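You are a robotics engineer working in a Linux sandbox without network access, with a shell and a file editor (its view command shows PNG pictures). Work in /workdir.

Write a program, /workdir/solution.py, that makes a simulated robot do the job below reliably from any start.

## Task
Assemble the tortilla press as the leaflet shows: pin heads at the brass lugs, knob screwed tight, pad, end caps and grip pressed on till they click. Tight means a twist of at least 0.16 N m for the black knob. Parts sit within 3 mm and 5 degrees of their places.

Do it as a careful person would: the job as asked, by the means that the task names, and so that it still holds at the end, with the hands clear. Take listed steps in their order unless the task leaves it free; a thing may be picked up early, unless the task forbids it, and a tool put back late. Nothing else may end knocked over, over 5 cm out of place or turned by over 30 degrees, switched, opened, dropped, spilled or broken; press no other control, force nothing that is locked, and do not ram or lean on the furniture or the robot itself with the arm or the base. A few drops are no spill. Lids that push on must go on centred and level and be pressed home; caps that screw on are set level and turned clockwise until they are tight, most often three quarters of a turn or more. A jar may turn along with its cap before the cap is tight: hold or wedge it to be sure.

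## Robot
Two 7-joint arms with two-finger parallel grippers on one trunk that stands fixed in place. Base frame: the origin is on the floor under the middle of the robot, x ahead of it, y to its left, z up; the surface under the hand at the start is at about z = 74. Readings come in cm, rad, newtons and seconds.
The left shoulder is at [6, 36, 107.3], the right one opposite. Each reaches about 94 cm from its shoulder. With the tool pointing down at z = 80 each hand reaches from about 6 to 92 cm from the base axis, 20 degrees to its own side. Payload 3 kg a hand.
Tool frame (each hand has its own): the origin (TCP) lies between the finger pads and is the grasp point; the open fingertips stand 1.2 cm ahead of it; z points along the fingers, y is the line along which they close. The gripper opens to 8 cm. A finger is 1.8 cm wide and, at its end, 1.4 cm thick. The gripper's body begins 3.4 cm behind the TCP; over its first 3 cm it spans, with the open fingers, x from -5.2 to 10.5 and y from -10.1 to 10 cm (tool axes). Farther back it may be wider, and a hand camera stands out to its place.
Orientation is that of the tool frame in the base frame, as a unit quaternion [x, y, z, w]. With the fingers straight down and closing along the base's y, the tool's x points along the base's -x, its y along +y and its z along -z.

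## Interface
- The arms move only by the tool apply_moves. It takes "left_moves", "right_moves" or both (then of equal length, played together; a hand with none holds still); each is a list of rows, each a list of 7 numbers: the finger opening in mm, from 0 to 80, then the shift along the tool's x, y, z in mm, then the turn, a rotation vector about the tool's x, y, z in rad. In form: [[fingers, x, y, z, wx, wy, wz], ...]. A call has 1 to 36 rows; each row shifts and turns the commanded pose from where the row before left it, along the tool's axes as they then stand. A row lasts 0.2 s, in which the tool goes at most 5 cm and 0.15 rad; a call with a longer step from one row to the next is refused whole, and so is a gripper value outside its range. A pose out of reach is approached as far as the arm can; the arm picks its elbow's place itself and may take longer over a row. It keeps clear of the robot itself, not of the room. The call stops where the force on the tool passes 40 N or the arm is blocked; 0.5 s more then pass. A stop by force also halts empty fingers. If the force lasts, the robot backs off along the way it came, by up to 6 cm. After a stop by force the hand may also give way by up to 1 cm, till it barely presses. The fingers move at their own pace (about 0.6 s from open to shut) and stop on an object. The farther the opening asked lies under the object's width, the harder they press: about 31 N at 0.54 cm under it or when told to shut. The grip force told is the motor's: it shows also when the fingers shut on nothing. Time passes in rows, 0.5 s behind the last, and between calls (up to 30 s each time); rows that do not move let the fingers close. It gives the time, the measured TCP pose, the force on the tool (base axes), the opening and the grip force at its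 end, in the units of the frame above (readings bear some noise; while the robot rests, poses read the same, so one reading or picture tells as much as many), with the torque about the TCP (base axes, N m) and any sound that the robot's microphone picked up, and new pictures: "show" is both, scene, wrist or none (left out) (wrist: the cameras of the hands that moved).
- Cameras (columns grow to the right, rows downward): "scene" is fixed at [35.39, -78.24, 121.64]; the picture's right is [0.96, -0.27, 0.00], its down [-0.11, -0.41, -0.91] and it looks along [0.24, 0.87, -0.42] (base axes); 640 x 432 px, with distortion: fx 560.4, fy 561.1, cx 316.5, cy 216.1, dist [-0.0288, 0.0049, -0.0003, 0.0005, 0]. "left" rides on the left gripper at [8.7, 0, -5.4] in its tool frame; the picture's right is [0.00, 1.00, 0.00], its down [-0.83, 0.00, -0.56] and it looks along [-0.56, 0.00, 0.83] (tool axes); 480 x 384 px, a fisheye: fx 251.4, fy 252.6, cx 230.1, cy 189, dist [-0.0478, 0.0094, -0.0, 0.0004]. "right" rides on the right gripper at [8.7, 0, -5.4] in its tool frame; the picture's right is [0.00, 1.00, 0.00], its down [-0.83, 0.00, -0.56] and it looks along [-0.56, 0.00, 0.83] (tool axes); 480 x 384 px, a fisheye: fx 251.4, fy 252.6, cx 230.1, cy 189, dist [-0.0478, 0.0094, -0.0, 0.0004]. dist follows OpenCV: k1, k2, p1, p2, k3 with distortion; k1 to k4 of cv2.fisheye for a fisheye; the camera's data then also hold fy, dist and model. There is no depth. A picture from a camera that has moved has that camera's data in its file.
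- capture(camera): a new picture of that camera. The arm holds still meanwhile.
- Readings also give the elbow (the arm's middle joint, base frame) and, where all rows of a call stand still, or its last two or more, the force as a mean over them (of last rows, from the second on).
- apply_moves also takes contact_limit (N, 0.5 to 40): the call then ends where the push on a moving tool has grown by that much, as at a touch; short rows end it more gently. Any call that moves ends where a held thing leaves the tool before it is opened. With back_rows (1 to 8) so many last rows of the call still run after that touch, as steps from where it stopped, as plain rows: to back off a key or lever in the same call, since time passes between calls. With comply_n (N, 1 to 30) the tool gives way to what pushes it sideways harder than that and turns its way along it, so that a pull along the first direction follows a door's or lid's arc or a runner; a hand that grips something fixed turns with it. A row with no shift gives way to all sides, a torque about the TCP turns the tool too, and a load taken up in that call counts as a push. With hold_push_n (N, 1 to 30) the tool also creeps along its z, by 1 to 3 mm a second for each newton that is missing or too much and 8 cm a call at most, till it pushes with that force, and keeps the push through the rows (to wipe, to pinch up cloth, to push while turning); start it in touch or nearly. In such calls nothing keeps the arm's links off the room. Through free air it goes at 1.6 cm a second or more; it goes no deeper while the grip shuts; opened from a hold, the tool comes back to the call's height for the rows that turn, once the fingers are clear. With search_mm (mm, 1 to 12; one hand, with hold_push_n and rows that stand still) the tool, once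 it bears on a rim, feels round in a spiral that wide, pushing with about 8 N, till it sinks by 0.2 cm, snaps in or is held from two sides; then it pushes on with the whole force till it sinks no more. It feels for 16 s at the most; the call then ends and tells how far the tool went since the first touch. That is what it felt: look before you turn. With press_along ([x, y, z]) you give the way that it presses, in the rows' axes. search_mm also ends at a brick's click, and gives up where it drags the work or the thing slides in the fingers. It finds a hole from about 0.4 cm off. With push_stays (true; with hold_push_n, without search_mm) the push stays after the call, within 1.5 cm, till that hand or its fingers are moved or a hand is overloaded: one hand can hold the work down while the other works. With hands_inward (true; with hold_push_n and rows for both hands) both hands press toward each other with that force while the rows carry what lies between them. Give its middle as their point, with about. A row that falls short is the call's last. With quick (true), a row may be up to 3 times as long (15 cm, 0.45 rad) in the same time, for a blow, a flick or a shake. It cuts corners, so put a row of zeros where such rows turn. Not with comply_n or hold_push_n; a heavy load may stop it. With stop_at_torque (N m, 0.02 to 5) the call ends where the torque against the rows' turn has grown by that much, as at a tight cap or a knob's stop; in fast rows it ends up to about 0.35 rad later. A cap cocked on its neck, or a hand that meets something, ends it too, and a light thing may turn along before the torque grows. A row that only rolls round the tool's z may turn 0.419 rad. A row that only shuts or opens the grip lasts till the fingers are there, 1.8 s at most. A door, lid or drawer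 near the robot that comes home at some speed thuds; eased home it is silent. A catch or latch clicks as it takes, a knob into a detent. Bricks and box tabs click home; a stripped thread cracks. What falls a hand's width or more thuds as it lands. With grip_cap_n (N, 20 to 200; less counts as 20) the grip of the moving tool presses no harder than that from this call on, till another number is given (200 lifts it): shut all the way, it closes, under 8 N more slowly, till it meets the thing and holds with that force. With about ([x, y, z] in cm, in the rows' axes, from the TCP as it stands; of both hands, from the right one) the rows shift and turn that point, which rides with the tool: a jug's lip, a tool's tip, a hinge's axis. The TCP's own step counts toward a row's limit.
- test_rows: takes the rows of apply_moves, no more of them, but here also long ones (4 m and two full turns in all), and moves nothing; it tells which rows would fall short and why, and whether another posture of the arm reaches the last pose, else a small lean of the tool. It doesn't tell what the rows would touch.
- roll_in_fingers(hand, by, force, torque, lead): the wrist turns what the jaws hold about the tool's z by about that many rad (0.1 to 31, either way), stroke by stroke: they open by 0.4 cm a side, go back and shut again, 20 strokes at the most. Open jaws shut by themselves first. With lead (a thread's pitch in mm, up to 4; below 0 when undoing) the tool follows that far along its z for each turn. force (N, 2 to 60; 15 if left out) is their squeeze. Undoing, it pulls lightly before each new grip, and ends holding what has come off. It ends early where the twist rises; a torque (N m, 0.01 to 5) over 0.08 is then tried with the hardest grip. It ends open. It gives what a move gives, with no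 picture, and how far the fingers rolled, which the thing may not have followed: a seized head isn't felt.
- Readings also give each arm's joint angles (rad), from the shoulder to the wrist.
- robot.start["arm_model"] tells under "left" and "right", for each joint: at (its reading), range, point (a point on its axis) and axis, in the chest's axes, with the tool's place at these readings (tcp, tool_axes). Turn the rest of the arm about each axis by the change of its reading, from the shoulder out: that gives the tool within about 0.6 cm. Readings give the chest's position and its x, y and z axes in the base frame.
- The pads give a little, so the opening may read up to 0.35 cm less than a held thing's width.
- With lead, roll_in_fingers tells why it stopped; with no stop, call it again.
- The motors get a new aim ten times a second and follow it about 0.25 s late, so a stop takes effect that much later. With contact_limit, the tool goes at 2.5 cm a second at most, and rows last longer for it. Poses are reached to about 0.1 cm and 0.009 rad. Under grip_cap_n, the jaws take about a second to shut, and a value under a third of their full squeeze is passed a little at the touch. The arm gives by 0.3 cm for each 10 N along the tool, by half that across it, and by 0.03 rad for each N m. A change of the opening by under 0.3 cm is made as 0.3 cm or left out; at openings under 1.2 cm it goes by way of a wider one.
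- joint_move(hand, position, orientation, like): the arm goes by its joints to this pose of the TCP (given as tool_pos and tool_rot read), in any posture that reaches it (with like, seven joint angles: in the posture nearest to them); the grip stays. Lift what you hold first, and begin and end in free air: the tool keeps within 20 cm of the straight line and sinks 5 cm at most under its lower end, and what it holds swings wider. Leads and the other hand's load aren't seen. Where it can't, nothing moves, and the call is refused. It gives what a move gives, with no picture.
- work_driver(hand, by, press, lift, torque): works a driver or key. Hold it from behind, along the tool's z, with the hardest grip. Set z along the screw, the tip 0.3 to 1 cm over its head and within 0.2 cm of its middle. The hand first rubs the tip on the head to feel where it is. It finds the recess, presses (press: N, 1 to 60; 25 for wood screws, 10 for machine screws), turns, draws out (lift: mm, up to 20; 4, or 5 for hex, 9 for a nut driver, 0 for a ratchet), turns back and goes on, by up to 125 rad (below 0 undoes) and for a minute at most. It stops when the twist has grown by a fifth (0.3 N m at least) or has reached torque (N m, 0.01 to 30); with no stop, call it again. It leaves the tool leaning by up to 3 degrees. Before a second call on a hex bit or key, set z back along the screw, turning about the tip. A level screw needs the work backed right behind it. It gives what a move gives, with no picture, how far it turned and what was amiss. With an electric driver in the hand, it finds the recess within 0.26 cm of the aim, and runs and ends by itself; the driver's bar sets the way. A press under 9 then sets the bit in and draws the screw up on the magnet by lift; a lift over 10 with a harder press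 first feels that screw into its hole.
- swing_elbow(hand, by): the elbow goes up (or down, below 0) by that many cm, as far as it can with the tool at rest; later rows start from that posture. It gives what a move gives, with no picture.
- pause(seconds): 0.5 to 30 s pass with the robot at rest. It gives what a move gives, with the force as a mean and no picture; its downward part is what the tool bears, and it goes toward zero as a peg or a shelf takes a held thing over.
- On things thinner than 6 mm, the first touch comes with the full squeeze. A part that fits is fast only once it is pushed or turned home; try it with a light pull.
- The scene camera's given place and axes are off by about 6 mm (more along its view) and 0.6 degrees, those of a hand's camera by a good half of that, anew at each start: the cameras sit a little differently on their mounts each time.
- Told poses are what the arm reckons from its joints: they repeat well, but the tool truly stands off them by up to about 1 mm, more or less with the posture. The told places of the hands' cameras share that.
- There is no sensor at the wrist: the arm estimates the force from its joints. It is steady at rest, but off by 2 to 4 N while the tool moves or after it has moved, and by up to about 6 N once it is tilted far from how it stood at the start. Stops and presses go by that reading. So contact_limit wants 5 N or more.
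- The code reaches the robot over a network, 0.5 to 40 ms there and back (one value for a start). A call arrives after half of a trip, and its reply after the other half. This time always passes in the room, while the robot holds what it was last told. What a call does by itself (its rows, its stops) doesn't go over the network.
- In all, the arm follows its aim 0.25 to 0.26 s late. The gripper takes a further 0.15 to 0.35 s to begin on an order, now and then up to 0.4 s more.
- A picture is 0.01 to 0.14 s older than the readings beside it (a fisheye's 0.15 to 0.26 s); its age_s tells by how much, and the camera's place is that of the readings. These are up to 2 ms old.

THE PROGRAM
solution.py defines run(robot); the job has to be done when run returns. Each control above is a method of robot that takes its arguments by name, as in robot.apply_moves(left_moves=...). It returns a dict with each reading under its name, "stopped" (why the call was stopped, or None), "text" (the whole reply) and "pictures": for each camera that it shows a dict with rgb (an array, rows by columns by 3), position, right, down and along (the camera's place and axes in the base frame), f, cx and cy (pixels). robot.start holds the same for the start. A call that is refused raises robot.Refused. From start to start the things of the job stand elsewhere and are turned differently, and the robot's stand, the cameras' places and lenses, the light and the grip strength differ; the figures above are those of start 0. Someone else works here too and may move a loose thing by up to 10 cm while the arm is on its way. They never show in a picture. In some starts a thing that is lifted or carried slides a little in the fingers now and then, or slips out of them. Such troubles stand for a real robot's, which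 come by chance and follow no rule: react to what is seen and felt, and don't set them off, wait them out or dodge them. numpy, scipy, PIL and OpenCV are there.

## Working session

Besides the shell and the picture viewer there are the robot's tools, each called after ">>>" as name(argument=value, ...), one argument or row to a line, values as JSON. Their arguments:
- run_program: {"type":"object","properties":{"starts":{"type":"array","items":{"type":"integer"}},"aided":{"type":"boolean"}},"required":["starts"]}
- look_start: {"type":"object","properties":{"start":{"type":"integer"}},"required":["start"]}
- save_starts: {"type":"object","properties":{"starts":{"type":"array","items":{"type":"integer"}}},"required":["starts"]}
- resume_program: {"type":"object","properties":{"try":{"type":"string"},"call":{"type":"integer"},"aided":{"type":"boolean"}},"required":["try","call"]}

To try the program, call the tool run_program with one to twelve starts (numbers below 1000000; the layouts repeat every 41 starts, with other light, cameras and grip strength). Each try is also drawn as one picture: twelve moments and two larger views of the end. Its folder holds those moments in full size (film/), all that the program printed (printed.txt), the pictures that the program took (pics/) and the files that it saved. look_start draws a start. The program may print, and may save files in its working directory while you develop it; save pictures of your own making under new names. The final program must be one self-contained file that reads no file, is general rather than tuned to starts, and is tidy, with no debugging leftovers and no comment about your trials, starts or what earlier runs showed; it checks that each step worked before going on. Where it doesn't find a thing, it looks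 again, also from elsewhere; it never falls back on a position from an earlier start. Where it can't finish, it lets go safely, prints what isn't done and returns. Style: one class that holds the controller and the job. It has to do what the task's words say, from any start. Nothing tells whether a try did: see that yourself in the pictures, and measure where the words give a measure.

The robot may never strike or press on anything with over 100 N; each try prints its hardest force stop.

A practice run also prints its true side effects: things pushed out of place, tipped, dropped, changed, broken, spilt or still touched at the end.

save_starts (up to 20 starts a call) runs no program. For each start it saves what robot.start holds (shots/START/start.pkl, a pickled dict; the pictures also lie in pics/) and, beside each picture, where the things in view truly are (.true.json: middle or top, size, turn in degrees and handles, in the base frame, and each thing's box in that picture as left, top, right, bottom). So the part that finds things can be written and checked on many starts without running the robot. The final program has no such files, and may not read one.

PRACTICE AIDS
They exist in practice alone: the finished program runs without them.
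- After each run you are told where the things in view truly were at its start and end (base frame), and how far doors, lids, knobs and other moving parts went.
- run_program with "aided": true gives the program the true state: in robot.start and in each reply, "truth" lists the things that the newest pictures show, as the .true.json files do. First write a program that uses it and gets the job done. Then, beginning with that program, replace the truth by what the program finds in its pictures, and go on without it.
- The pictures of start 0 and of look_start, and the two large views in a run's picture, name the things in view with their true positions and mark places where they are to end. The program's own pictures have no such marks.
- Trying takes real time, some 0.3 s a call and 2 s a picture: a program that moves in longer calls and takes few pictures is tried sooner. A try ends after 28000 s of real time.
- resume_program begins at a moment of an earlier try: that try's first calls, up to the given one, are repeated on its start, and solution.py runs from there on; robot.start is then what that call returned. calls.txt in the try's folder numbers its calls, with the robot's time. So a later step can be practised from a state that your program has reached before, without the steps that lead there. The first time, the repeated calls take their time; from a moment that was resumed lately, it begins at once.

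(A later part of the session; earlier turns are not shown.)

```bash
cd /workdir; cat > tab.py <<'E'
import json,glob,pickle,sys
def truth(s):
    seen={}
    for c in ['scene','left','right']:
        for t in json.load(open(f'shots/{s}/pics/000_{c}.true.json'))['things']:
            seen[(t['name'],tuple(t['centre']))]=t
    return list(seen.values())
if __name__=='__main__':
  for s in range(0,43):
    T=truth(s)
    def f(n,z=False):
        for t in T:
            if t['name']==n: return '%3.0f %3.0f %4.0f'%(t['centre'][0],t['centre'][1],t['yaw'])+((' t%d z%.1f'%(t['tilt'],t['foot_top_z'][0])) if z else '')
        return '?'
    print(s,'B',f('bamboo prep board'),'|base',f('press base'),'|lid',f('press lid'),'|pad',f('white pad',1),'|knob',f('black knob',1),'|lf',f('leaflet'))
E
python3 tab.py
```

```text
0 B  66   5  -89 |base  71   4   93 |lid  70  34  127 |pad  50  16 -135 t0 z75.4 |knob  48  30 -171 t0 z75.4 |lf  98  13  -89
1 B  67   7  -92 |base  74   6   78 |lid  74  33  -83 |pad  57  28  129 t0 z75.4 |knob  46  45   77 t90 z73.7 |lf ?
2 B  71  10  -90 |base  59   7   -1 |lid  75  41  -26 |pad  54  23  -17 t0 z75.4 |knob  57  36  -71 t0 z75.4 |lf ?
3 B  61  -6  -89 |base  63  -6  -89 |lid  64  14  -93 |pad  47   2  -39 t0 z75.4 |knob  47  21   94 t0 z75.4 |lf ?
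4 B  66   7  -91 |base  68   7  -91 |lid  74  33  129 |pad  52  20   -5 t0 z75.4 |knob  58  53    1 t90 z73.6 |lf 101  10  -98
5 B  66  -5  -90 |base  71  -2  111 |lid  73  22   95 |pad  46  10 -178 t90 z74.0 |knob  54  21   54 t0 z75.4 |lf ?
6 B  65  -7  -90 |base  70  -7 -104 |lid  76  15  -88 |pad  53   1 -167 t0 z75.4 |knob  51  32   38 t0 z75.4 |lf ?
7 B  51 -13  -90 |base  43 -11   -9 |lid  54  22   98 |pad  31   9 -167 t90 z74.0 |knob  40  15  -80 t0 z75.4 |lf  84 -13  -90
8 B  66  -7  -88 |base  73  -6 -103 |lid  64  21 -177 |pad  54   2   32 t0 z75.4 |knob  49  23   23 t0 z75.4 |lf ?
9 B  55   8  -91 |base  57   8  -91 |lid  61  30   76 |pad  39  28   50 t0 z75.4 |knob  45  46 -143 t0 z75.4 |lf  90  14  -95
10 B  66  -3  -90 |base  68  -3  -90 |lid  76  20   12 |pad  49   6  -46 t0 z75.4 |knob  49  35  -34 t0 z75.4 |lf ?
11 B  57   8  -89 |base  60  10  -83 |lid  63  38  147 |pad  43  29  120 t0 z75.4 |knob  39  37  145 t0 z75.4 |lf ?
12 B  67  -1  -92 |base  61  -0 -100 |lid  74  25 -104 |pad  56  14  -92 t0 z75.4 |knob  48  26  -93 t90 z73.6 |lf ?
13 B  61  -4  -89 |base  55  -5 -110 |lid  65  24   12 |pad  46  12 -163 t0 z75.4 |knob  46  33  -54 t0 z75.4 |lf ?
14 B  66   5  -89 |base  68   6  -89 |lid  74  35 -157 |pad  50  23 -108 t0 z75.4 |knob  57  45   50 t0 z75.4 |lf ?
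15 B  70  12  -90 |base  73  16 -177 |lid  73  44    7 |pad  55  32  -47 t0 z75.4 |knob  53  44 -147 t0 z75.4 |lf ?
16 B  51  -8  -89 |base  55  -3 -174 |lid  57  24  -68 |pad  34   2   67 t0 z75.4 |knob  41  28   78 t0 z75.4 |lf ?
17 B  66   5  -90 |base  68   5  -90 |lid  74  30  -75 |pad  50  26   58 t0 z75.4 |knob  50  39 -172 t0 z75.4 |lf ?
18 B  57   5  -90 |base  57  10  103 |lid  62  38   28 |pad  40  20   46 t0 z75.4 |knob  47  32   66 t0 z75.4 |lf  88  13  -88
19 B  60  -3  -90 |base  64  -2 -101 |lid  62  32   92 |pad  44   1  -72 t0 z75.4 |knob  46  26   84 t0 z75.4 |lf ?
20 B  72   4  -92 |base  80   1   88 |lid  78  32 -167 |pad  53  18    3 t90 z74.0 |knob  56  28 -170 t0 z75.4 |lf ?
21 B  61  -1  -88 |base  65   2   90 |lid  67  32  101 |pad  47  15   62 t0 z75.4 |knob  46  36  -13 t0 z75.4 |lf  96   4  -86
22 B  65  -4  -90 |base  74  -6   78 |lid  63  23   83 |pad  51   7  176 t0 z75.4 |knob  48  36   50 t0 z75.4 |lf ?
23 B  61  -2  -89 |base  63  -2  -89 |lid  66  25 -163 |pad  45  16   96 t0 z75.4 |knob  45  32  117 t0 z75.4 |lf  96   7  -94
24 B  60   9  -90 |base  66  12   40 |lid  64  41   95 |pad  44  23  -15 t0 z75.4 |knob  43  44 -156 t0 z75.4 |lf ?
25 B  65   6  -90 |base  67   6  -90 |lid  74  32  -63 |pad  51  27  -77 t0 z75.4 |knob  57  37 -114 t0 z75.4 |lf ?
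26 B  62   4  -91 |base  64   2   87 |lid  68  28  -79 |pad  48  17  -81 t0 z75.4 |knob  54  42 -102 t0 z75.4 |lf ?
27 B  60  -3  -90 |base  62  -3  -90 |lid  65  29 -167 |pad  47  18  168 t0 z75.4 |knob  46  37   55 t0 z75.4 |lf ?
28 B  62   0  -92 |base  64   0  -92 |lid  68  27 -120 |pad  48   8   24 t0 z75.4 |knob  47  38  121 t0 z75.4 |lf ?
29 B  60   1  -90 |base  56  -0  102 |lid  68  24   60 |pad  44  17  116 t0 z75.4 |knob  43  41  104 t0 z75.4 |lf ?
30 B  56   6  -89 |base  53   7   94 |lid  63  37  -13 |pad  41  20  118 t0 z75.4 |knob  42  44   99 t0 z75.4 |lf ?
31 B  66  -6  -90 |base  68  -6  -90 |lid  70  17  -20 |pad  50  13  -90 t0 z75.4 |knob  55  30 -164 t0 z75.4 |lf  99  -8  -89
32 B  50  -3  -90 |base  59  -5   86 |lid  52  29  -23 |pad  36   7  -23 t0 z75.4 |knob  35  34 -171 t0 z75.4 |lf  84   0  -89
33 B  67  -5  -92 |base  73  -1  160 |lid  76  26  169 |pad  52  15  -86 t0 z75.4 |knob  56  42  178 t90 z73.8 |lf ?
34 B  57  12  -91 |base  54  11  -77 |lid  57  40  -86 |pad  41  25   55 t0 z75.4 |knob  41  37 -171 t0 z75.4 |lf  87  18  -89
35 B  67  -9  -89 |base  69  -9  -89 |lid  73  15 -171 |pad  50  11  -25 t0 z75.4 |knob  54  36 -161 t90 z73.6 |lf ?
36 B  66   4  -90 |base  58   2  -99 |lid  74  25   79 |pad  50  15 -160 t0 z75.4 |knob  58  32  -20 t0 z75.4 |lf ?
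37 B  56   3  -91 |base  61   7  100 |lid  64  35  131 |pad  44   8  116 t0 z75.4 |knob  41  28   31 t0 z75.4 |lf  92   2  -98
38 B  57  -6  -89 |base  59  -6  -89 |lid  64  22   60 |pad  44  -3  119 t0 z75.4 |knob  42  27   28 t0 z75.4 |lf ?
39 B  67   9  -90 |base  62   6  -96 |lid  65  37    5 |pad  51  24   18 t0 z75.4 |knob  51  36 -173 t0 z75.4 |lf ?
40 B  67  14  -90 |base  70  15 -178 |lid  71  44   30 |pad  51  22  -68 t0 z75.4 |knob  49  39  -49 t0 z75.4 |lf ?
41 B  66   5  -89 |base  71   4   93 |lid  70  34  127 |pad  50  16 -135 t0 z75.4 |knob  48  30 -171 t0 z75.4 |lf ?
42 B  67   7  -92 |base  74   6   78 |lid  74  33  -83 |pad  57  28  129 t0 z75.4 |knob  46  45   77 t90 z73.7 |lf ?
```

```bash
mkdir -p /workdir/dev; cd /workdir; cat > dev/lib0.py <<'E'
import numpy as np, pickle, json
from scipy.spatial.transform import Rotation as Rot
from PIL import Image
def unit(v):
    v=np.asarray(v,float); return v/np.linalg.norm(v)
def frame(z,x):
    z=unit(z); x=np.asarray(x,float); x=unit(x-z*(x@z)); return np.column_stack([x,np.cross(z,x),z])
def down(yaw):
    return Rot.from_euler('z',yaw,degrees=True).as_matrix()@np.diag([-1.,1,-1])
CAM_P=np.array([8.7,0,-5.4]); 
a=np.arctan2(0.5622,0.827)
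CAM_R=np.column_stack([[0,1,0],[-np.cos(a),0,-np.sin(a)],[-np.sin(a),0,np.cos(a)]])
class X:
    def __init__(s,robot):
        s.r=robot; s.last=robot.start; s.open={h:min(80,robot.start[h+'_opening']*10) for h in('left','right')}; s.n=0
    def pose(s,h):
        return np.array(s.last[h+'_tool_pos']),Rot.from_quat(s.last[h+'_tool_rot']).as_matrix()
    def rows(s,h,p,R,step=4.,turn=0.13,op=None):
        p0,R0=s.pose(h)
        if op is not None: s.open[h]=op
        rv=Rot.from_matrix(R0.T@R).as_rotvec()
        n=int(max(1,np.ceil(np.linalg.norm(p-p0)/step),np.ceil(np.linalg.norm(rv)/turn)))
        out=[];Rc=R0
        for i in range(n):
            out.append([s.open[h],*(Rc.T@(p-p0)/n*10),*(rv/n)])
            Rc=Rc@Rot.from_rotvec(rv/n).as_matrix()
        return [[float(v) for v in r] for r in out]
    def go(s,h,p,R=None,step=4.,turn=0.13,op=None,**kw):
        p=np.array(p,float)
        if R is None: R=s.pose(h)[1]
        rows=s.rows(h,p,R,step,turn,op)
        for i in range(0,len(rows),36):
            s.last=s.r.apply_moves(**{h+'_moves':rows[i:i+36]},**kw)
            if s.last['stopped']: print('stopped',s.last['stopped']); break
        q,Q=s.pose(h)
        print('go',h,np.round(p,2),'err',np.round(q-p,2),round(Rot.from_matrix(R.T@Q).magnitude(),4),'F',s.last[h+'_contact_force'],'open',s.last[h+'_opening'])
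        return s.last
    def grip(s,h,op,**kw):
        s.open[h]=op
        s.last=s.r.apply_moves(**{h+'_moves':[[op,0,0,0,0,0,0]]*2},**kw)
        print('grip',h,op,s.last[h+'_opening'],s.last[h+'_finger_force'])
    def snap(s,cam,name):
        r=s.r.capture(camera=cam)
        p=r['pictures'][cam]
        pickle.dump({'pic':p,'truth':r.get('truth'),'read':{k:v for k,v in s.last.items() if k not in('pictures','truth')}},open(name+'.pkl','wb'))
        Image.fromarray(p['rgb']).save(name+'.png')
        return p
    def aim(s,target,along,dist,up):
        "tool pose so that camera looks along `along` at target; picture's down = `up`"
        z=unit(along); y=np.asarray(up,float); y=unit(y-z*(y@z)); C=np.column_stack([np.cross(y,z),y,z])
        R=C@CAM_R.T
        return np.array(target)-z*dist-R@CAM_P,R
E
cat dev/lib0.py > solution.py; cat >> solution.py <<'E'
def run(robot):
    x=X(robot)
    n=unit([0.83,0,-0.55])
    c=np.array([96,13.4,87.3])
    up=np.array([0.55,0,0.83])
    p,R=x.aim(c,n,30,[0,0,1]); x.go('left',p,R); x.snap('left','lf_all')
    print(x.last['text'])
    for i,dz in enumerate([9,1,-6]):
        for j,dy in enumerate([13,0,-13]):
            p,R=x.aim(c+up*dz+np.array([0,dy,0]),n,17.5,[0,0,1]); x.go('left',p,R); x.snap('left',f'lf_{i}{j}')
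E
```

```text
(no output)
```

>>> run_program(
  starts=[0],
  aided=true,
)

```text
start 0: the program ran to its end; ended at 15 s after 20 calls; force stops 0; side effects: none; picture: runs/005_start0/film.png
truly, at the start (base frame, cm): press base middle [70.8, 3.6, 79.3], turned 93.0 degrees; press lid middle [69.6, 34.0, 76.9], turned 127.0 degrees; press lever middle [66.6, -30.2, 76.2], turned -89.0 degrees; steel pin middle [53.3, -16.1, 77.0], turned -179.0 degrees; steel pin middle [59.8, -16.0, 77.0], turned -179.0 degrees; white pad middle [50.3, 15.8, 76.3], turned -135.0 degrees; black knob middle [48.4, 29.5, 76.8], turned -171.0 degrees; wooden grip middle [73.2, -23.1, 76.7], turned -89.0 degrees; black end cap middle [68.8, -9.7, 76.2], turned 90.0 degrees; black end cap middle [74.8, -15.1, 76.2], turned 90.0 degrees; bamboo prep board middle [65.5, 5.3, 75.5], turned -89.0 degrees; leaflet middle [98.1, 13.4, 87.3], turned -89.0 degrees
truly, at the end (base frame, cm): press base middle [70.8, 3.6, 79.3], turned 93.0 degrees; press lid middle [69.6, 34.0, 76.9], turned 127.0 degrees; press lever middle [66.6, -30.2, 76.2], turned -89.0 degrees; steel pin middle [53.3, -16.1, 77.0], turned -179.0 degrees; steel pin middle [59.8, -16.0, 77.0], turned -179.0 degrees; white pad middle [50.3, 15.8, 76.3], turned -135.0 degrees; black knob middle [48.4, 29.5, 76.8], turned -171.0 degrees; wooden grip middle [73.2, -23.1, 76.7], turned -89.0 degrees; black end cap middle [68.8, -9.7, 76.2], turned 90.0 degrees; black end cap middle [74.8, -15.1, 76.2], turned 90.0 degrees; leaflet middle [98.1, 13.4, 87.3], turned -89.0 degrees; bamboo prep board middle [65.5, 5.3, 75.5], turned -89.0 degrees
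go left [ 81.09  13.4  102.17] err [-0.06 -0.04  0.07] 0.0059 F [-2.7, -0.9, 1.9] open 8.0
clock: 1.6
left_tool_pos: [81.03, 13.36, 102.24]
left_tool_rot: [0.0, 0.982, 0.002, 0.191]
left_contact_force: [-2.7, -0.9, 1.9]
left_ft_torque: [-0.09, -0.08, 0.09]
left_opening: 8.0
left_finger_force: 0.1
left_joint angles: [0.316, 0.611, -0.009, 1.431, -0.168, 0.742, 0.414]
left_elbow: [29.69, 28.31, 128.5]
right_tool_pos: [54.17, -32.86, 107.36]
right_tool_rot: [0.001, 1.0, 0.0, 0.001]
right_contact_force: [0.0, -0.1, -0.4]
right_ft_torque: [-0.04, 0.13, 0.18]
right_opening: 8.0
right_finger_force: 0.0
right_joint angles: [-0.017, -0.194, 0.079, 2.283, 0.017, 1.051, 0.052]
right_elbow: [8.0, -35.39, 139.9]
left joints allow a turn about the tool's z of: [4.363, -2.094]
chest position: [-0.02, 0.0, 107.3]
chest axes: [[1.0, 0.0, 0.0003], [0.0, 1.0, 0.0], [-0.0003, 0.0, 1.0]]
go left [ 96.46  26.4  102.73] err [-4.46 -3.68 -0.29] 0.0034 F [-3.1, 0.9, 1.9] open 8.0
go left [ 96.46  13.4  102.73] err [-4.5   9.21 -0.27] 0.0034 F [-3.3, 1.1, 1.7] open 8.0
go left [ 96.46   0.4  102.73] err [-4.52 21.9  -0.24] 0.0048 F [-1.4, 1.5, 0.1] open 8.0
go left [92.06 26.4  96.09] err [ 0.03 -0.04 -0.01] 0.006 F [-2.4, -0.2, 0.5] open 8.0
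go left [92.06 13.4  96.09] err [-0.22  5.44 -0.11] 0.0066 F [-0.9, 0.1, 2.0] open 8.0
go left [92.06  0.4  96.09] err [-3.400e-01  1.753e+01  1.000e-02] 0.006 F [0.1, 1.6, 2.6] open 8.0
go left [88.21 26.4  90.28] err [ 0.04 -0.12 -0.05] 0.004 F [-2.7, -0.8, 1.3] open 8.0
go left [88.21 13.4  90.28] err [ 0.01  0.04 -0.  ] 0.004 F [-2.3, 0.5, 1.0] open 8.0
go left [88.21  0.4  90.28] err [-0.14  5.34  0.08] 0.0035 F [-2.5, 1.3, 1.0] open 8.0
```

```bash
cd /workdir/runs/005_start0; ls . *; cat calls.txt | head -5; python3 - <<'E'
from PIL import Image
W=Image.new('RGB',(1920,1536))
for k,n in enumerate(['lf_all','lf_00','lf_10','lf_11']):
    W.paste(Image.open(n+'.png').rotate(180).resize((960,768),Image.LANCZOS),((k%2)*960,(k//2)*768))
W.save('/workdir/m0.png')
E
```

```text
calls.txt
film.png
lf_00.pkl
lf_00.png
lf_01.pkl
lf_01.png
lf_02.pkl
lf_02.png
lf_10.pkl
lf_10.png
lf_11.pkl
lf_11.png
lf_12.pkl
lf_12.png
lf_20.pkl
lf_20.png
lf_21.pkl
lf_21.png
lf_22.pkl
lf_22.png
lf_all.pkl
lf_all.png
printed.txt
solution.py

.:
calls.txt
film
film.png
lf_00.pkl
lf_00.png
lf_01.pkl
lf_01.png
lf_02.pkl
lf_02.png
lf_10.pkl
lf_10.png
lf_11.pkl
lf_11.png
lf_12.pkl
lf_12.png
lf_20.pkl
lf_20.png
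lf_21.pkl
lf_21.png
lf_22.pkl
lf_22.png
lf_all.pkl
lf_all.png
pics
printed.txt
solution.py

film:
00_0s.png
01_0s.png
02_5s.png
03_5s.png
04_5s.png
05_5s.png
06_11s.png
07_11s.png
08_11s.png
09_11s.png
10_15s.png
11_15s.png

pics:
000_left.json
000_left.png
000_right.json
000_right.png
000_scene.json
000_scene.png
002_left.json
002_left.png
004_left.json
004_left.png
006_left.json
006_left.png
009_left.json
009_left.png
011_left.json
011_left.png
013_left.json
013_left.png
015_left.json
015_left.png
018_left.json
018_left.png
020_left.json
020_left.png
022_left.json
022_left.png
1 1.6 s apply_moves
2 1.6 s capture
3 3.5 s apply_moves
4 3.5 s capture
5 4.4 s apply_moves
```

View /workdir/m0.png

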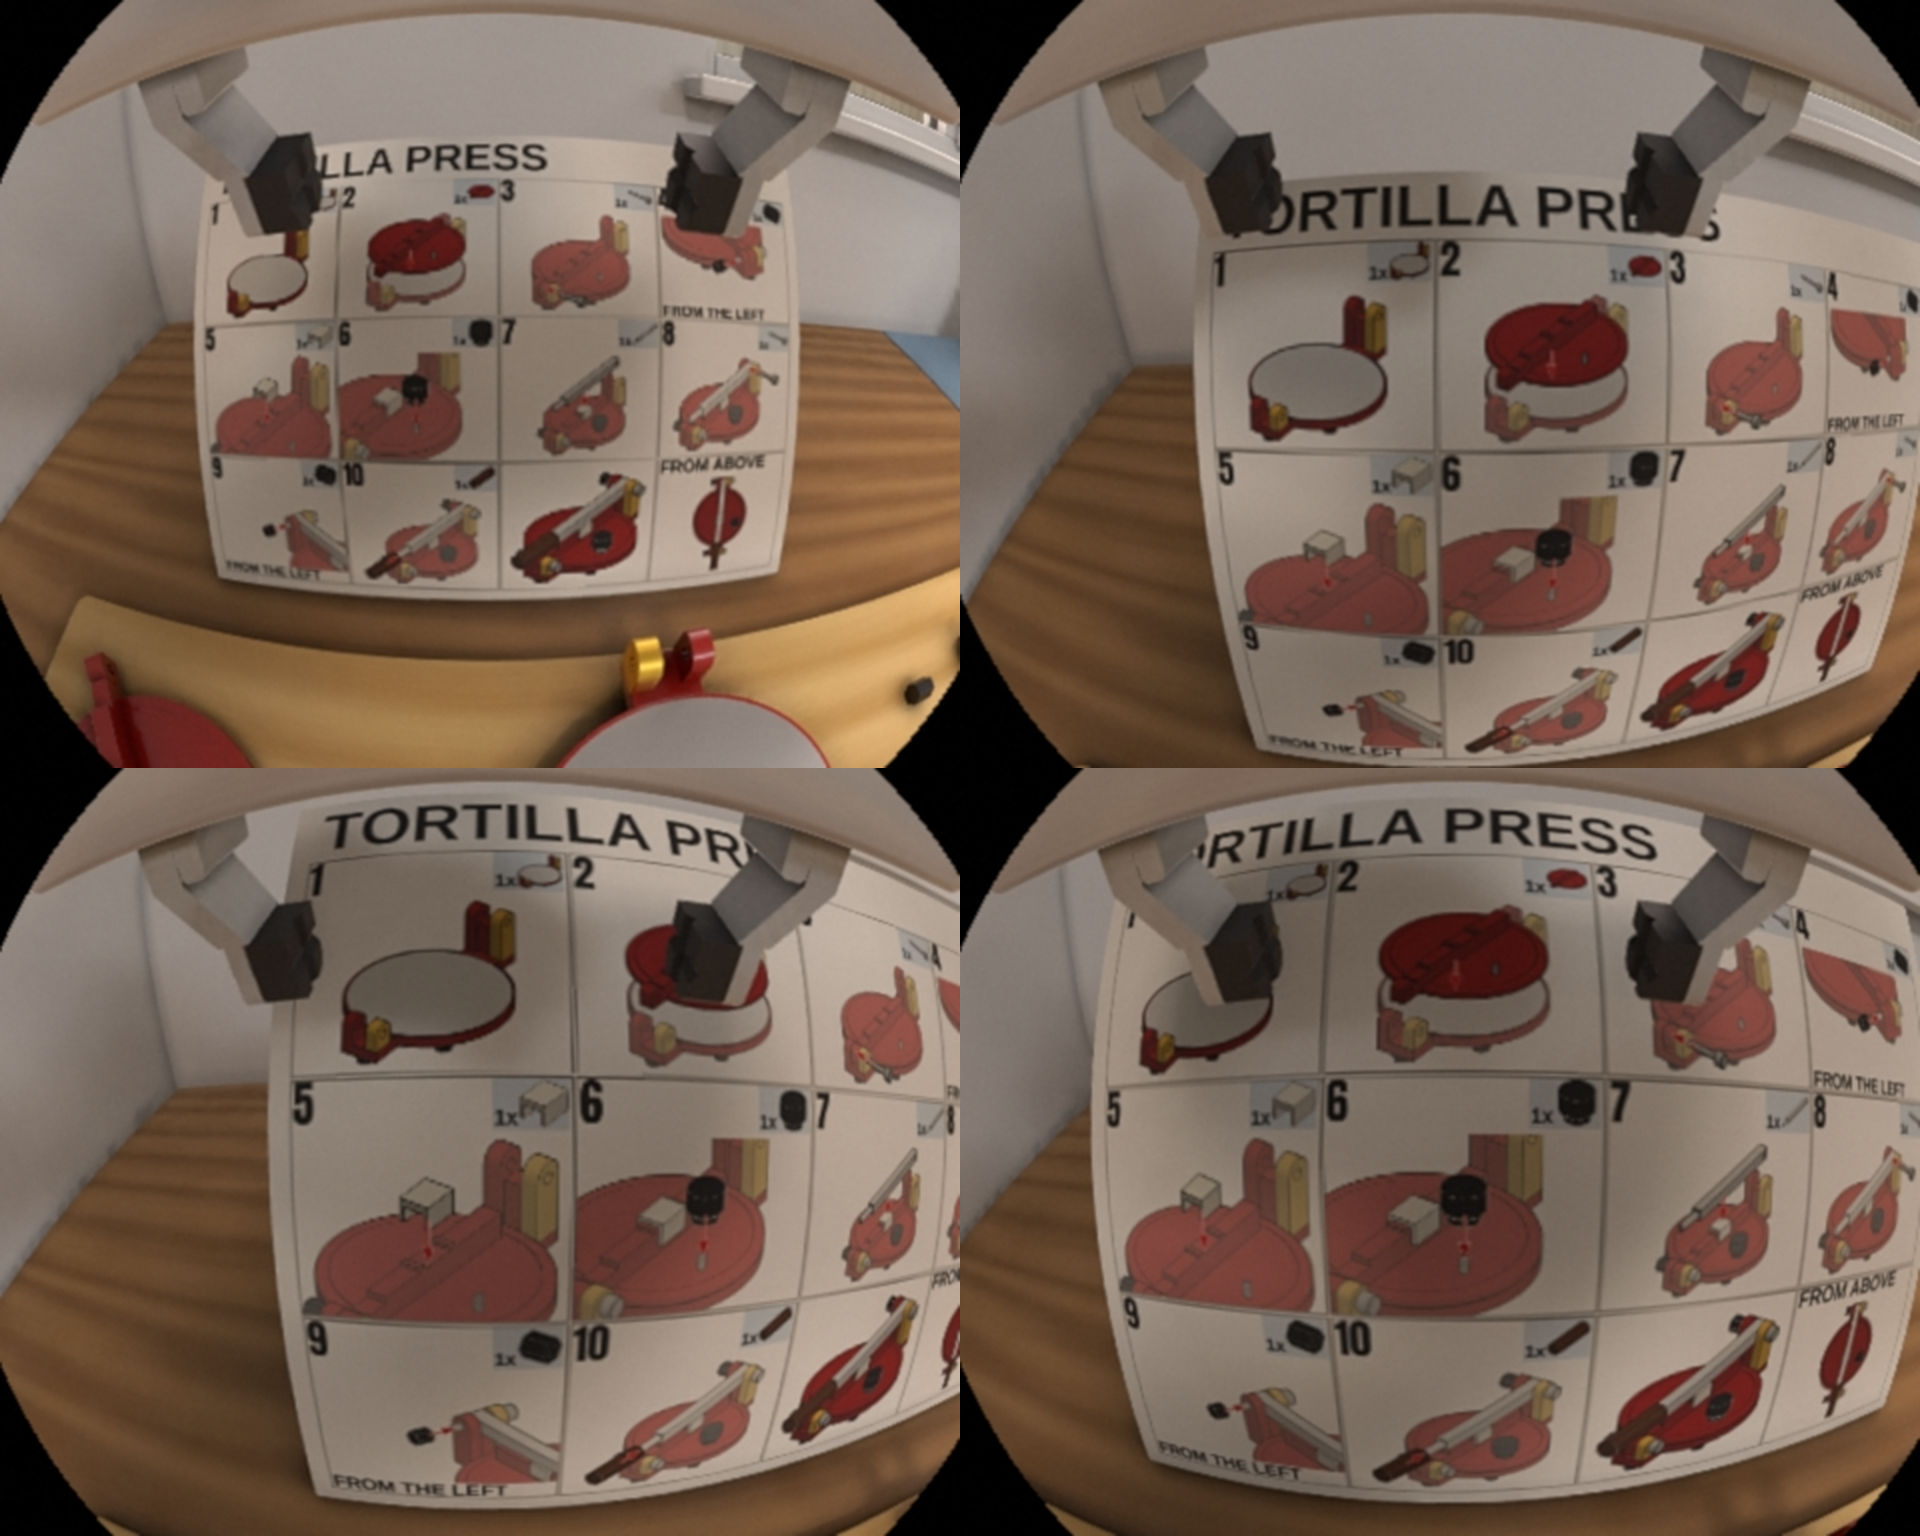

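```bash
cd /workdir; cat dev/lib0.py > solution.py; cat >> solution.py <<'E'
def run(robot):
    x=X(robot)
    home={h:x.pose(h) for h in ('left','right')}
    def view(h,name,target,az,el,dist,via=True):
        # camera looks along azimuth az, el degrees below the horizontal; camera sits below the tool when flip
        a,e=np.radians([az,el]); d=np.array([np.cos(a)*np.cos(e),np.sin(a)*np.cos(e),-np.sin(e)])
        up=np.array([np.cos(a)*np.sin(e),np.sin(a)*np.sin(e),np.cos(e)])
        p,R=x.aim(target,d,dist,up)
        q,Q=x.pose(h)
        x.go(h,[q[0],q[1],max(q[2],92)])
        x.go(h,[p[0],p[1],max(p[2],92)],R)
        x.go(h,p,R); x.snap(h,name)
    x.go('right',[45,-45,105])
    for az in (0,-60,60):
        view('left',f'lid_{az}',[69.6,34,77],az,50,19)
    view('left','lid_top',[69.6,34,77],0,88,16)
    for az in (0,-60,60):
        view('left',f'pad_{az}',[50.3,15.8,76.3],az,35,12.5)
    view('left','knob_0',[48.4,29.5,76.8],0,35,12.5)
    view('left','knob_top',[48.4,29.5,76.8],0,85,12.5)
    for az in (-80,-40):
        view('left',f'tall_{az}',[60.5,3,81],az,35,14)
        view('left',f'short_{az}',[81,4,79],az,40,14)
    view('left','base_top',[70.8,3.6,79],0,88,21)
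    view('left','base_side',[70.8,3.6,78],-87,33,26)
    x.go('left',[50,35,105],down(0))
    for az in (80,40):
        view('right',f'tall_{az}',[60.5,3,81],az,35,14)
        view('right',f'short_{az}',[81,4,79],az,40,14)
    for az,el in ((0,35),(0,88),(60,35),(-60,35),(90,35)):
        view('right',f'pin_{az}_{el}',[53.3,-16.1,77],az,el,12.5)
    for az,el in ((0,35),(0,88),(90,35),(-90,35),(180,35))[:4]:
        view('right',f'cap_{az}_{el}',[74.8,-15.1,76.2],az,el,12.5)
    for az,el in ((0,35),(0,88),(60,35)):
        view('right',f'grip_{az}_{el}',[71,-23.1,76.7],az,el,13.5)
    for az,el in ((0,88),(80,35)):
        view('right',f'levA_{az}_{el}',[76,-30.2,76.2],az,el,12.5)
        view('right',f'levB_{az}_{el}',[57,-30.2,76.2],az,el,12.5)
E
cat > dev/mont.py <<'E'
import sys
from PIL import Image, ImageDraw
# usage: mont.py dir cols scale crop(w,h) names...
d=sys.argv[1]; cols=int(sys.argv[2]); sc=float(sys.argv[3]); w,h=map(int,sys.argv[4].split(',')); names=sys.argv[5:]
W,H=int(w*sc),int(h*sc)
M=Image.new('RGB',(W*cols,H*((len(names)+cols-1)//cols)))
for k,n in enumerate(names):
    im=Image.open(f'{d}/{n}.png')
    cx,cy=(230,189) if w<480 else (im.width//2,im.height//2)
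    im=im.crop((cx-w//2,cy-h//2,cx+w//2,cy+h//2))
    if 'scene' not in n: im=im.rotate(180)
    im=im.resize((W,H),Image.LANCZOS); ImageDraw.Draw(im).text((4,4),n,fill=(0,255,0))
    M.paste(im,((k%cols)*W,(k//cols)*H))
M.save('/workdir/m0.png')
E
```

```text
(no output)
```

>>> run_program(
  starts=[0],
  aided=true,
)

```text
start 0: the program ran to its end; ended at 181 s after 142 calls; force stops 0; side effects: none; picture: runs/006_start0/film.png
truly, at the start (base frame, cm): press base middle [70.8, 3.6, 79.3], turned 93.0 degrees; press lid middle [69.6, 34.0, 76.9], turned 127.0 degrees; press lever middle [66.6, -30.2, 76.2], turned -89.0 degrees; steel pin middle [53.3, -16.1, 77.0], turned -179.0 degrees; steel pin middle [59.8, -16.0, 77.0], turned -179.0 degrees; white pad middle [50.3, 15.8, 76.3], turned -135.0 degrees; black knob middle [48.4, 29.5, 76.8], turned -171.0 degrees; wooden grip middle [73.2, -23.1, 76.7], turned -89.0 degrees; black end cap middle [68.8, -9.7, 76.2], turned 90.0 degrees; black end cap middle [74.8, -15.1, 76.2], turned 90.0 degrees; bamboo prep board middle [65.5, 5.3, 75.5], turned -89.0 degrees; leaflet middle [98.1, 13.4, 87.3], turned -89.0 degrees
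truly, at the end (base frame, cm): press base middle [70.8, 3.6, 79.3], turned 93.0 degrees; press lid middle [69.6, 34.0, 76.9], turned 127.0 degrees; press lever middle [66.6, -30.2, 76.2], turned -89.0 degrees; steel pin middle [53.3, -16.1, 77.0], turned -179.0 degrees; steel pin middle [59.8, -16.0, 77.0], turned -179.0 degrees; white pad middle [50.3, 15.8, 76.3], turned -135.0 degrees; black knob middle [48.4, 29.5, 76.8], turned -171.0 degrees; wooden grip middle [73.2, -23.1, 76.7], turned -89.0 degrees; black end cap middle [68.8, -9.7, 76.2], turned 90.0 degrees; black end cap middle [74.8, -15.1, 76.2], turned 90.0 degrees; bamboo prep board middle [65.5, 5.3, 75.5], turned -89.0 degrees; short stadium wall middle [82.0, -59.5, 77.7], turned 0.0 degrees; short stadium wall middle [82.0, -63.5, 77.7], turned 0.0 degrees; wall holder middle [82.0, -65.5, 75.2], turned -90.0 degrees
5.1   79.49] err [-1.39 -0.03 12.23] 0.2772 F [1.1, 0.6, 0.8] open 8.0
go right [ 77.46 -15.13  92.  ] err [-0.03  0.    0.  ] 0.0 F [1.8, 0.8, 0.9] open 8.0
go right [ 74.8  -15.29  92.  ] err [ 0.05 -0.    0.06] 0.002 F [1.2, 0.3, 1.0] open 8.0
go right [ 74.8  -15.29  81.41] err [ 0.01 -0.01 -0.07] 0.0045 F [0.5, -0.7, 0.4] open 8.0
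go right [ 74.81 -15.3   92.  ] err [-0.02 -0.04 -0.09] 0.0026 F [1.5, -0.8, 0.4] open 8.0
go right [ 74.8  -14.91  92.  ] err [-0.03  0.09  0.06] 0.0059 F [2.1, 1.5, 0.1] open 8.0
go right [ 74.8  -14.91  81.41] err [-0.05  0.03  0.02] 0.0018 F [1.8, 1.6, 1.8] open 8.0
go right [ 74.75 -14.88  92.  ] err [ 0.05 -0.04  0.04] 0.0028 F [1.5, 1.3, -0.2] open 8.0
go right [ 69.99 -23.1   92.  ] err [-0.03 -0.04  0.03] 0.003 F [0.5, 0.7, 0.4] open 8.0
go right [ 69.99 -23.1   82.48] err [-0.   -0.01 -0.1 ] 0.0046 F [-0.2, 0.1, 0.2] open 8.0
go right [ 69.99 -23.11  92.  ] err [0.05 0.06 0.03] 0.002 F [-0.2, -0.2, -0.5] open 8.0
go right [ 75.01 -23.1   92.  ] err [-0.47  0.05  0.14] 0.0776 F [1.6, 0.5, 2.7] open 8.0
go right [ 75.01 -23.1   80.99] err [-0.53 -0.06  8.52] 0.0614 F [1.8, 0.8, 1.6] open 8.0
go right [ 74.48 -23.16  92.  ] err [-0.11 -0.03  0.09] 0.0048 F [1.2, 1.1, 0.3] open 8.0
go right [ 70.5  -23.97  92.  ] err [0.12 0.02 0.01] 0.0095 F [1.0, 0.3, 0.2] open 8.0
go right [ 70.5  -23.97  82.48] err [ 0.02 -0.01 -0.03] 0.0103 F [-0.2, -0.6, 0.6] open 8.0
go right [ 70.52 -23.98  92.  ] err [-0.03  0.11 -0.01] 0.0044 F [0.8, -0.5, -1.3] open 8.0
go right [ 80.05 -30.2   92.  ] err [-2.2   1.28  0.01] 0.3062 F [1.4, 0.7, 1.3] open 8.0
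go right [ 80.05 -30.2   79.49] err [-2.24  1.34 12.26] 0.2967 F [1.8, 0.5, 1.7] open 8.0
go right [ 77.81 -28.86  92.  ] err [-0.02 -0.02 -0.03] 0.0 F [1.5, 0.5, 1.4] open 8.0
go right [ 61.05 -30.2   92.  ] err [-0.02 -0.09  0.1 ] 0.0053 F [3.4, -0.7, 3.1] open 8.0
go right [ 61.05 -30.2   79.49] err [-0.05 -0.01 -0.1 ] 0.0079 F [1.8, 0.2, 2.6] open 8.0
go right [ 61.   -30.21  92.  ] err [-0.05  0.12  0.05] 0.0038 F [3.0, 0.3, 1.8] open 8.0
go right [ 75.97 -30.39  92.  ] err [ 0.05 -0.03  0.01] 0.0108 F [-0.5, -0.8, 0.9] open 8.0
go right [ 75.97 -30.39  81.41] err [-0.06  0.06 -0.05] 0.0051 F [0.4, -0.4, 1.2] open 8.0
go right [ 75.91 -30.33  92.  ] err [-0.03 -0.04 -0.03] 0.0035 F [0.8, -0.3, -0.2] open 8.0
go right [ 56.97 -30.39  92.  ] err [0.05 0.02 0.02] 0.0088 F [0.8, -0.3, 1.4] open 8.0
go right [ 56.97 -30.39  81.41] err [-0.02  0.08  0.03] 0.01 F [0.4, -0.3, 0.3] open 8.0
```

```bash
cd /workdir; python3 dev/mont.py runs/006_start0 3 2 330,260 lid_0 lid_-60 lid_60 lid_top base_top base_side
```

```text
(no output)
```

View /workdir/m0.png

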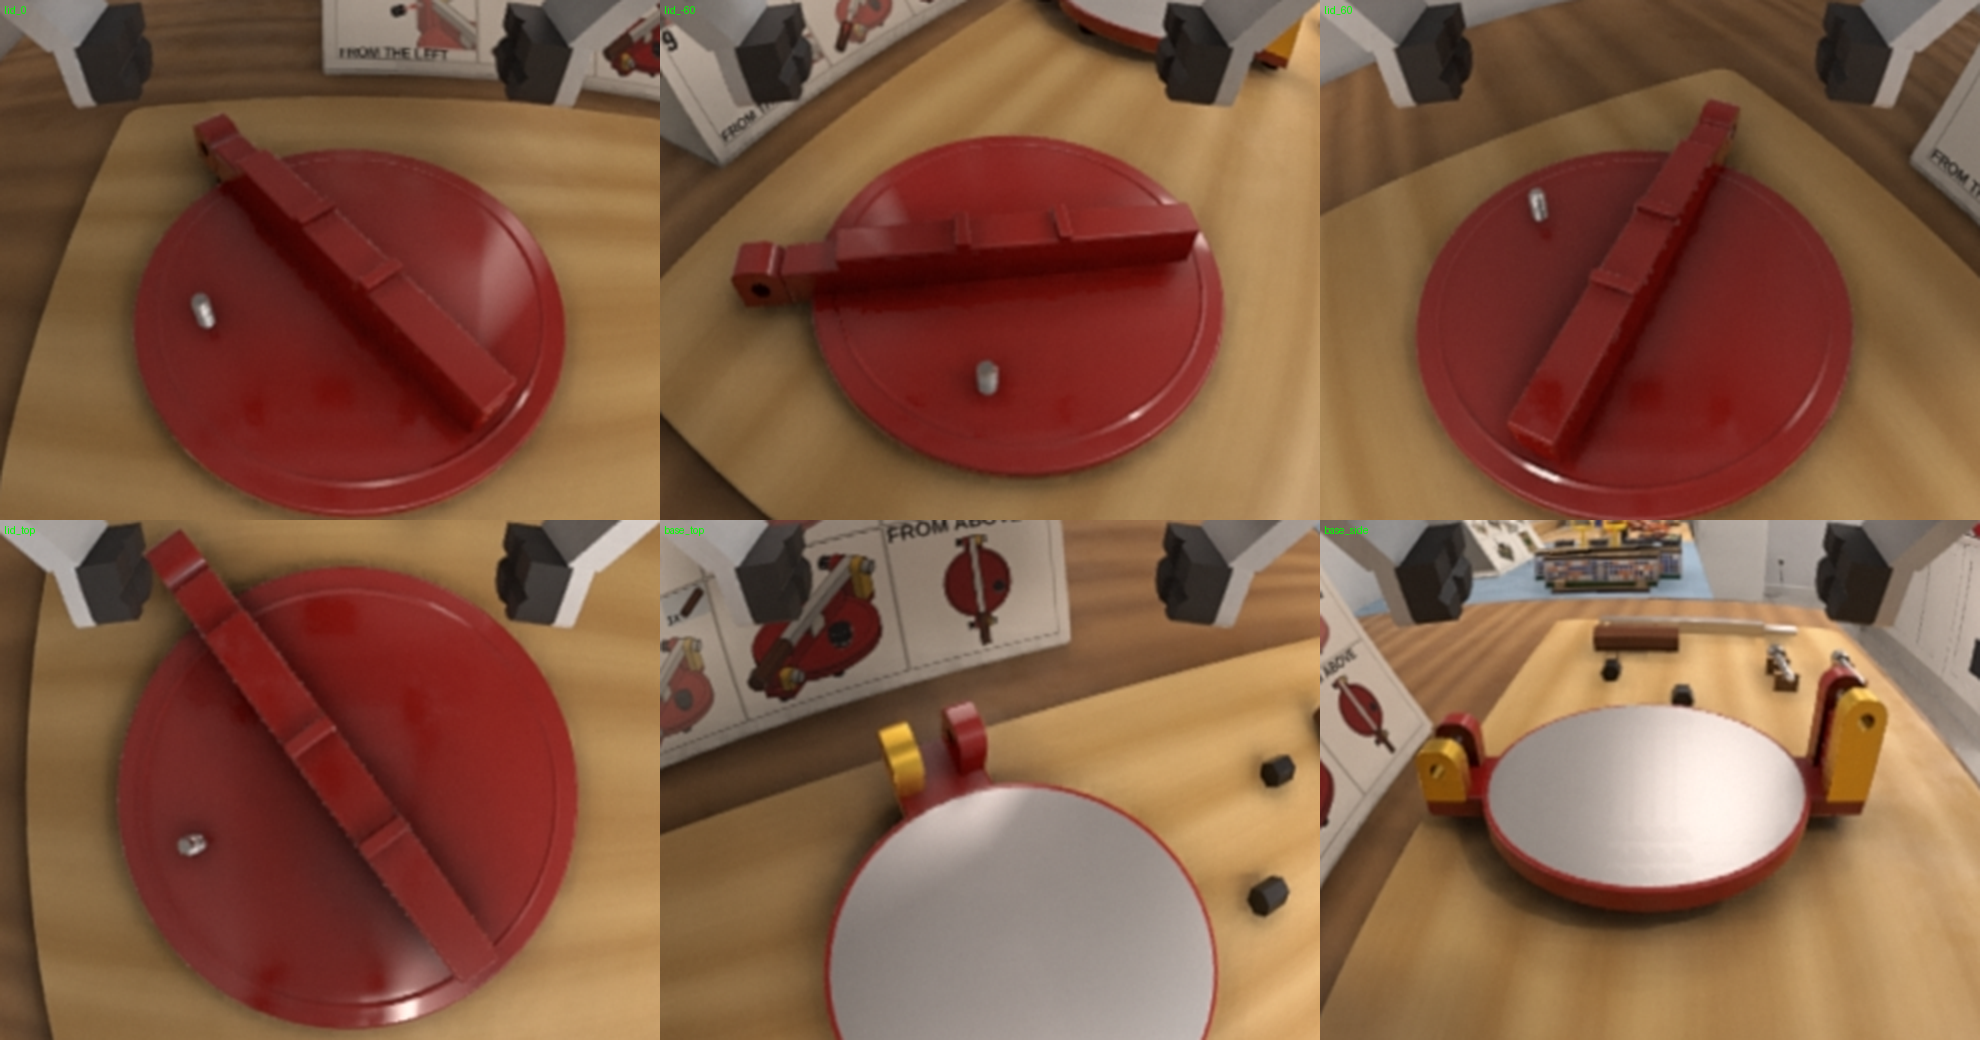

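```bash
cd /workdir; python3 dev/mont.py runs/006_start0 5 2.6 150,130 pad_0 pad_-60 pad_60 knob_0 knob_top tall_-80 tall_-40 tall_80 tall_40 short_-80 short_-40 short_80 short_40 cap_0_35 cap_90_35 cap_-90_35 levA_80_35 levB_80_35 levB_0_88 cap_0_88; cp m0.png m1.png; python3 dev/mont.py runs/006_start0 4 2.3 210,170 pin_0_35 pin_0_88 pin_60_35 pin_-60_35 pin_90_35 grip_0_35 grip_0_88 grip_60_35
```

```text
(no output)
```

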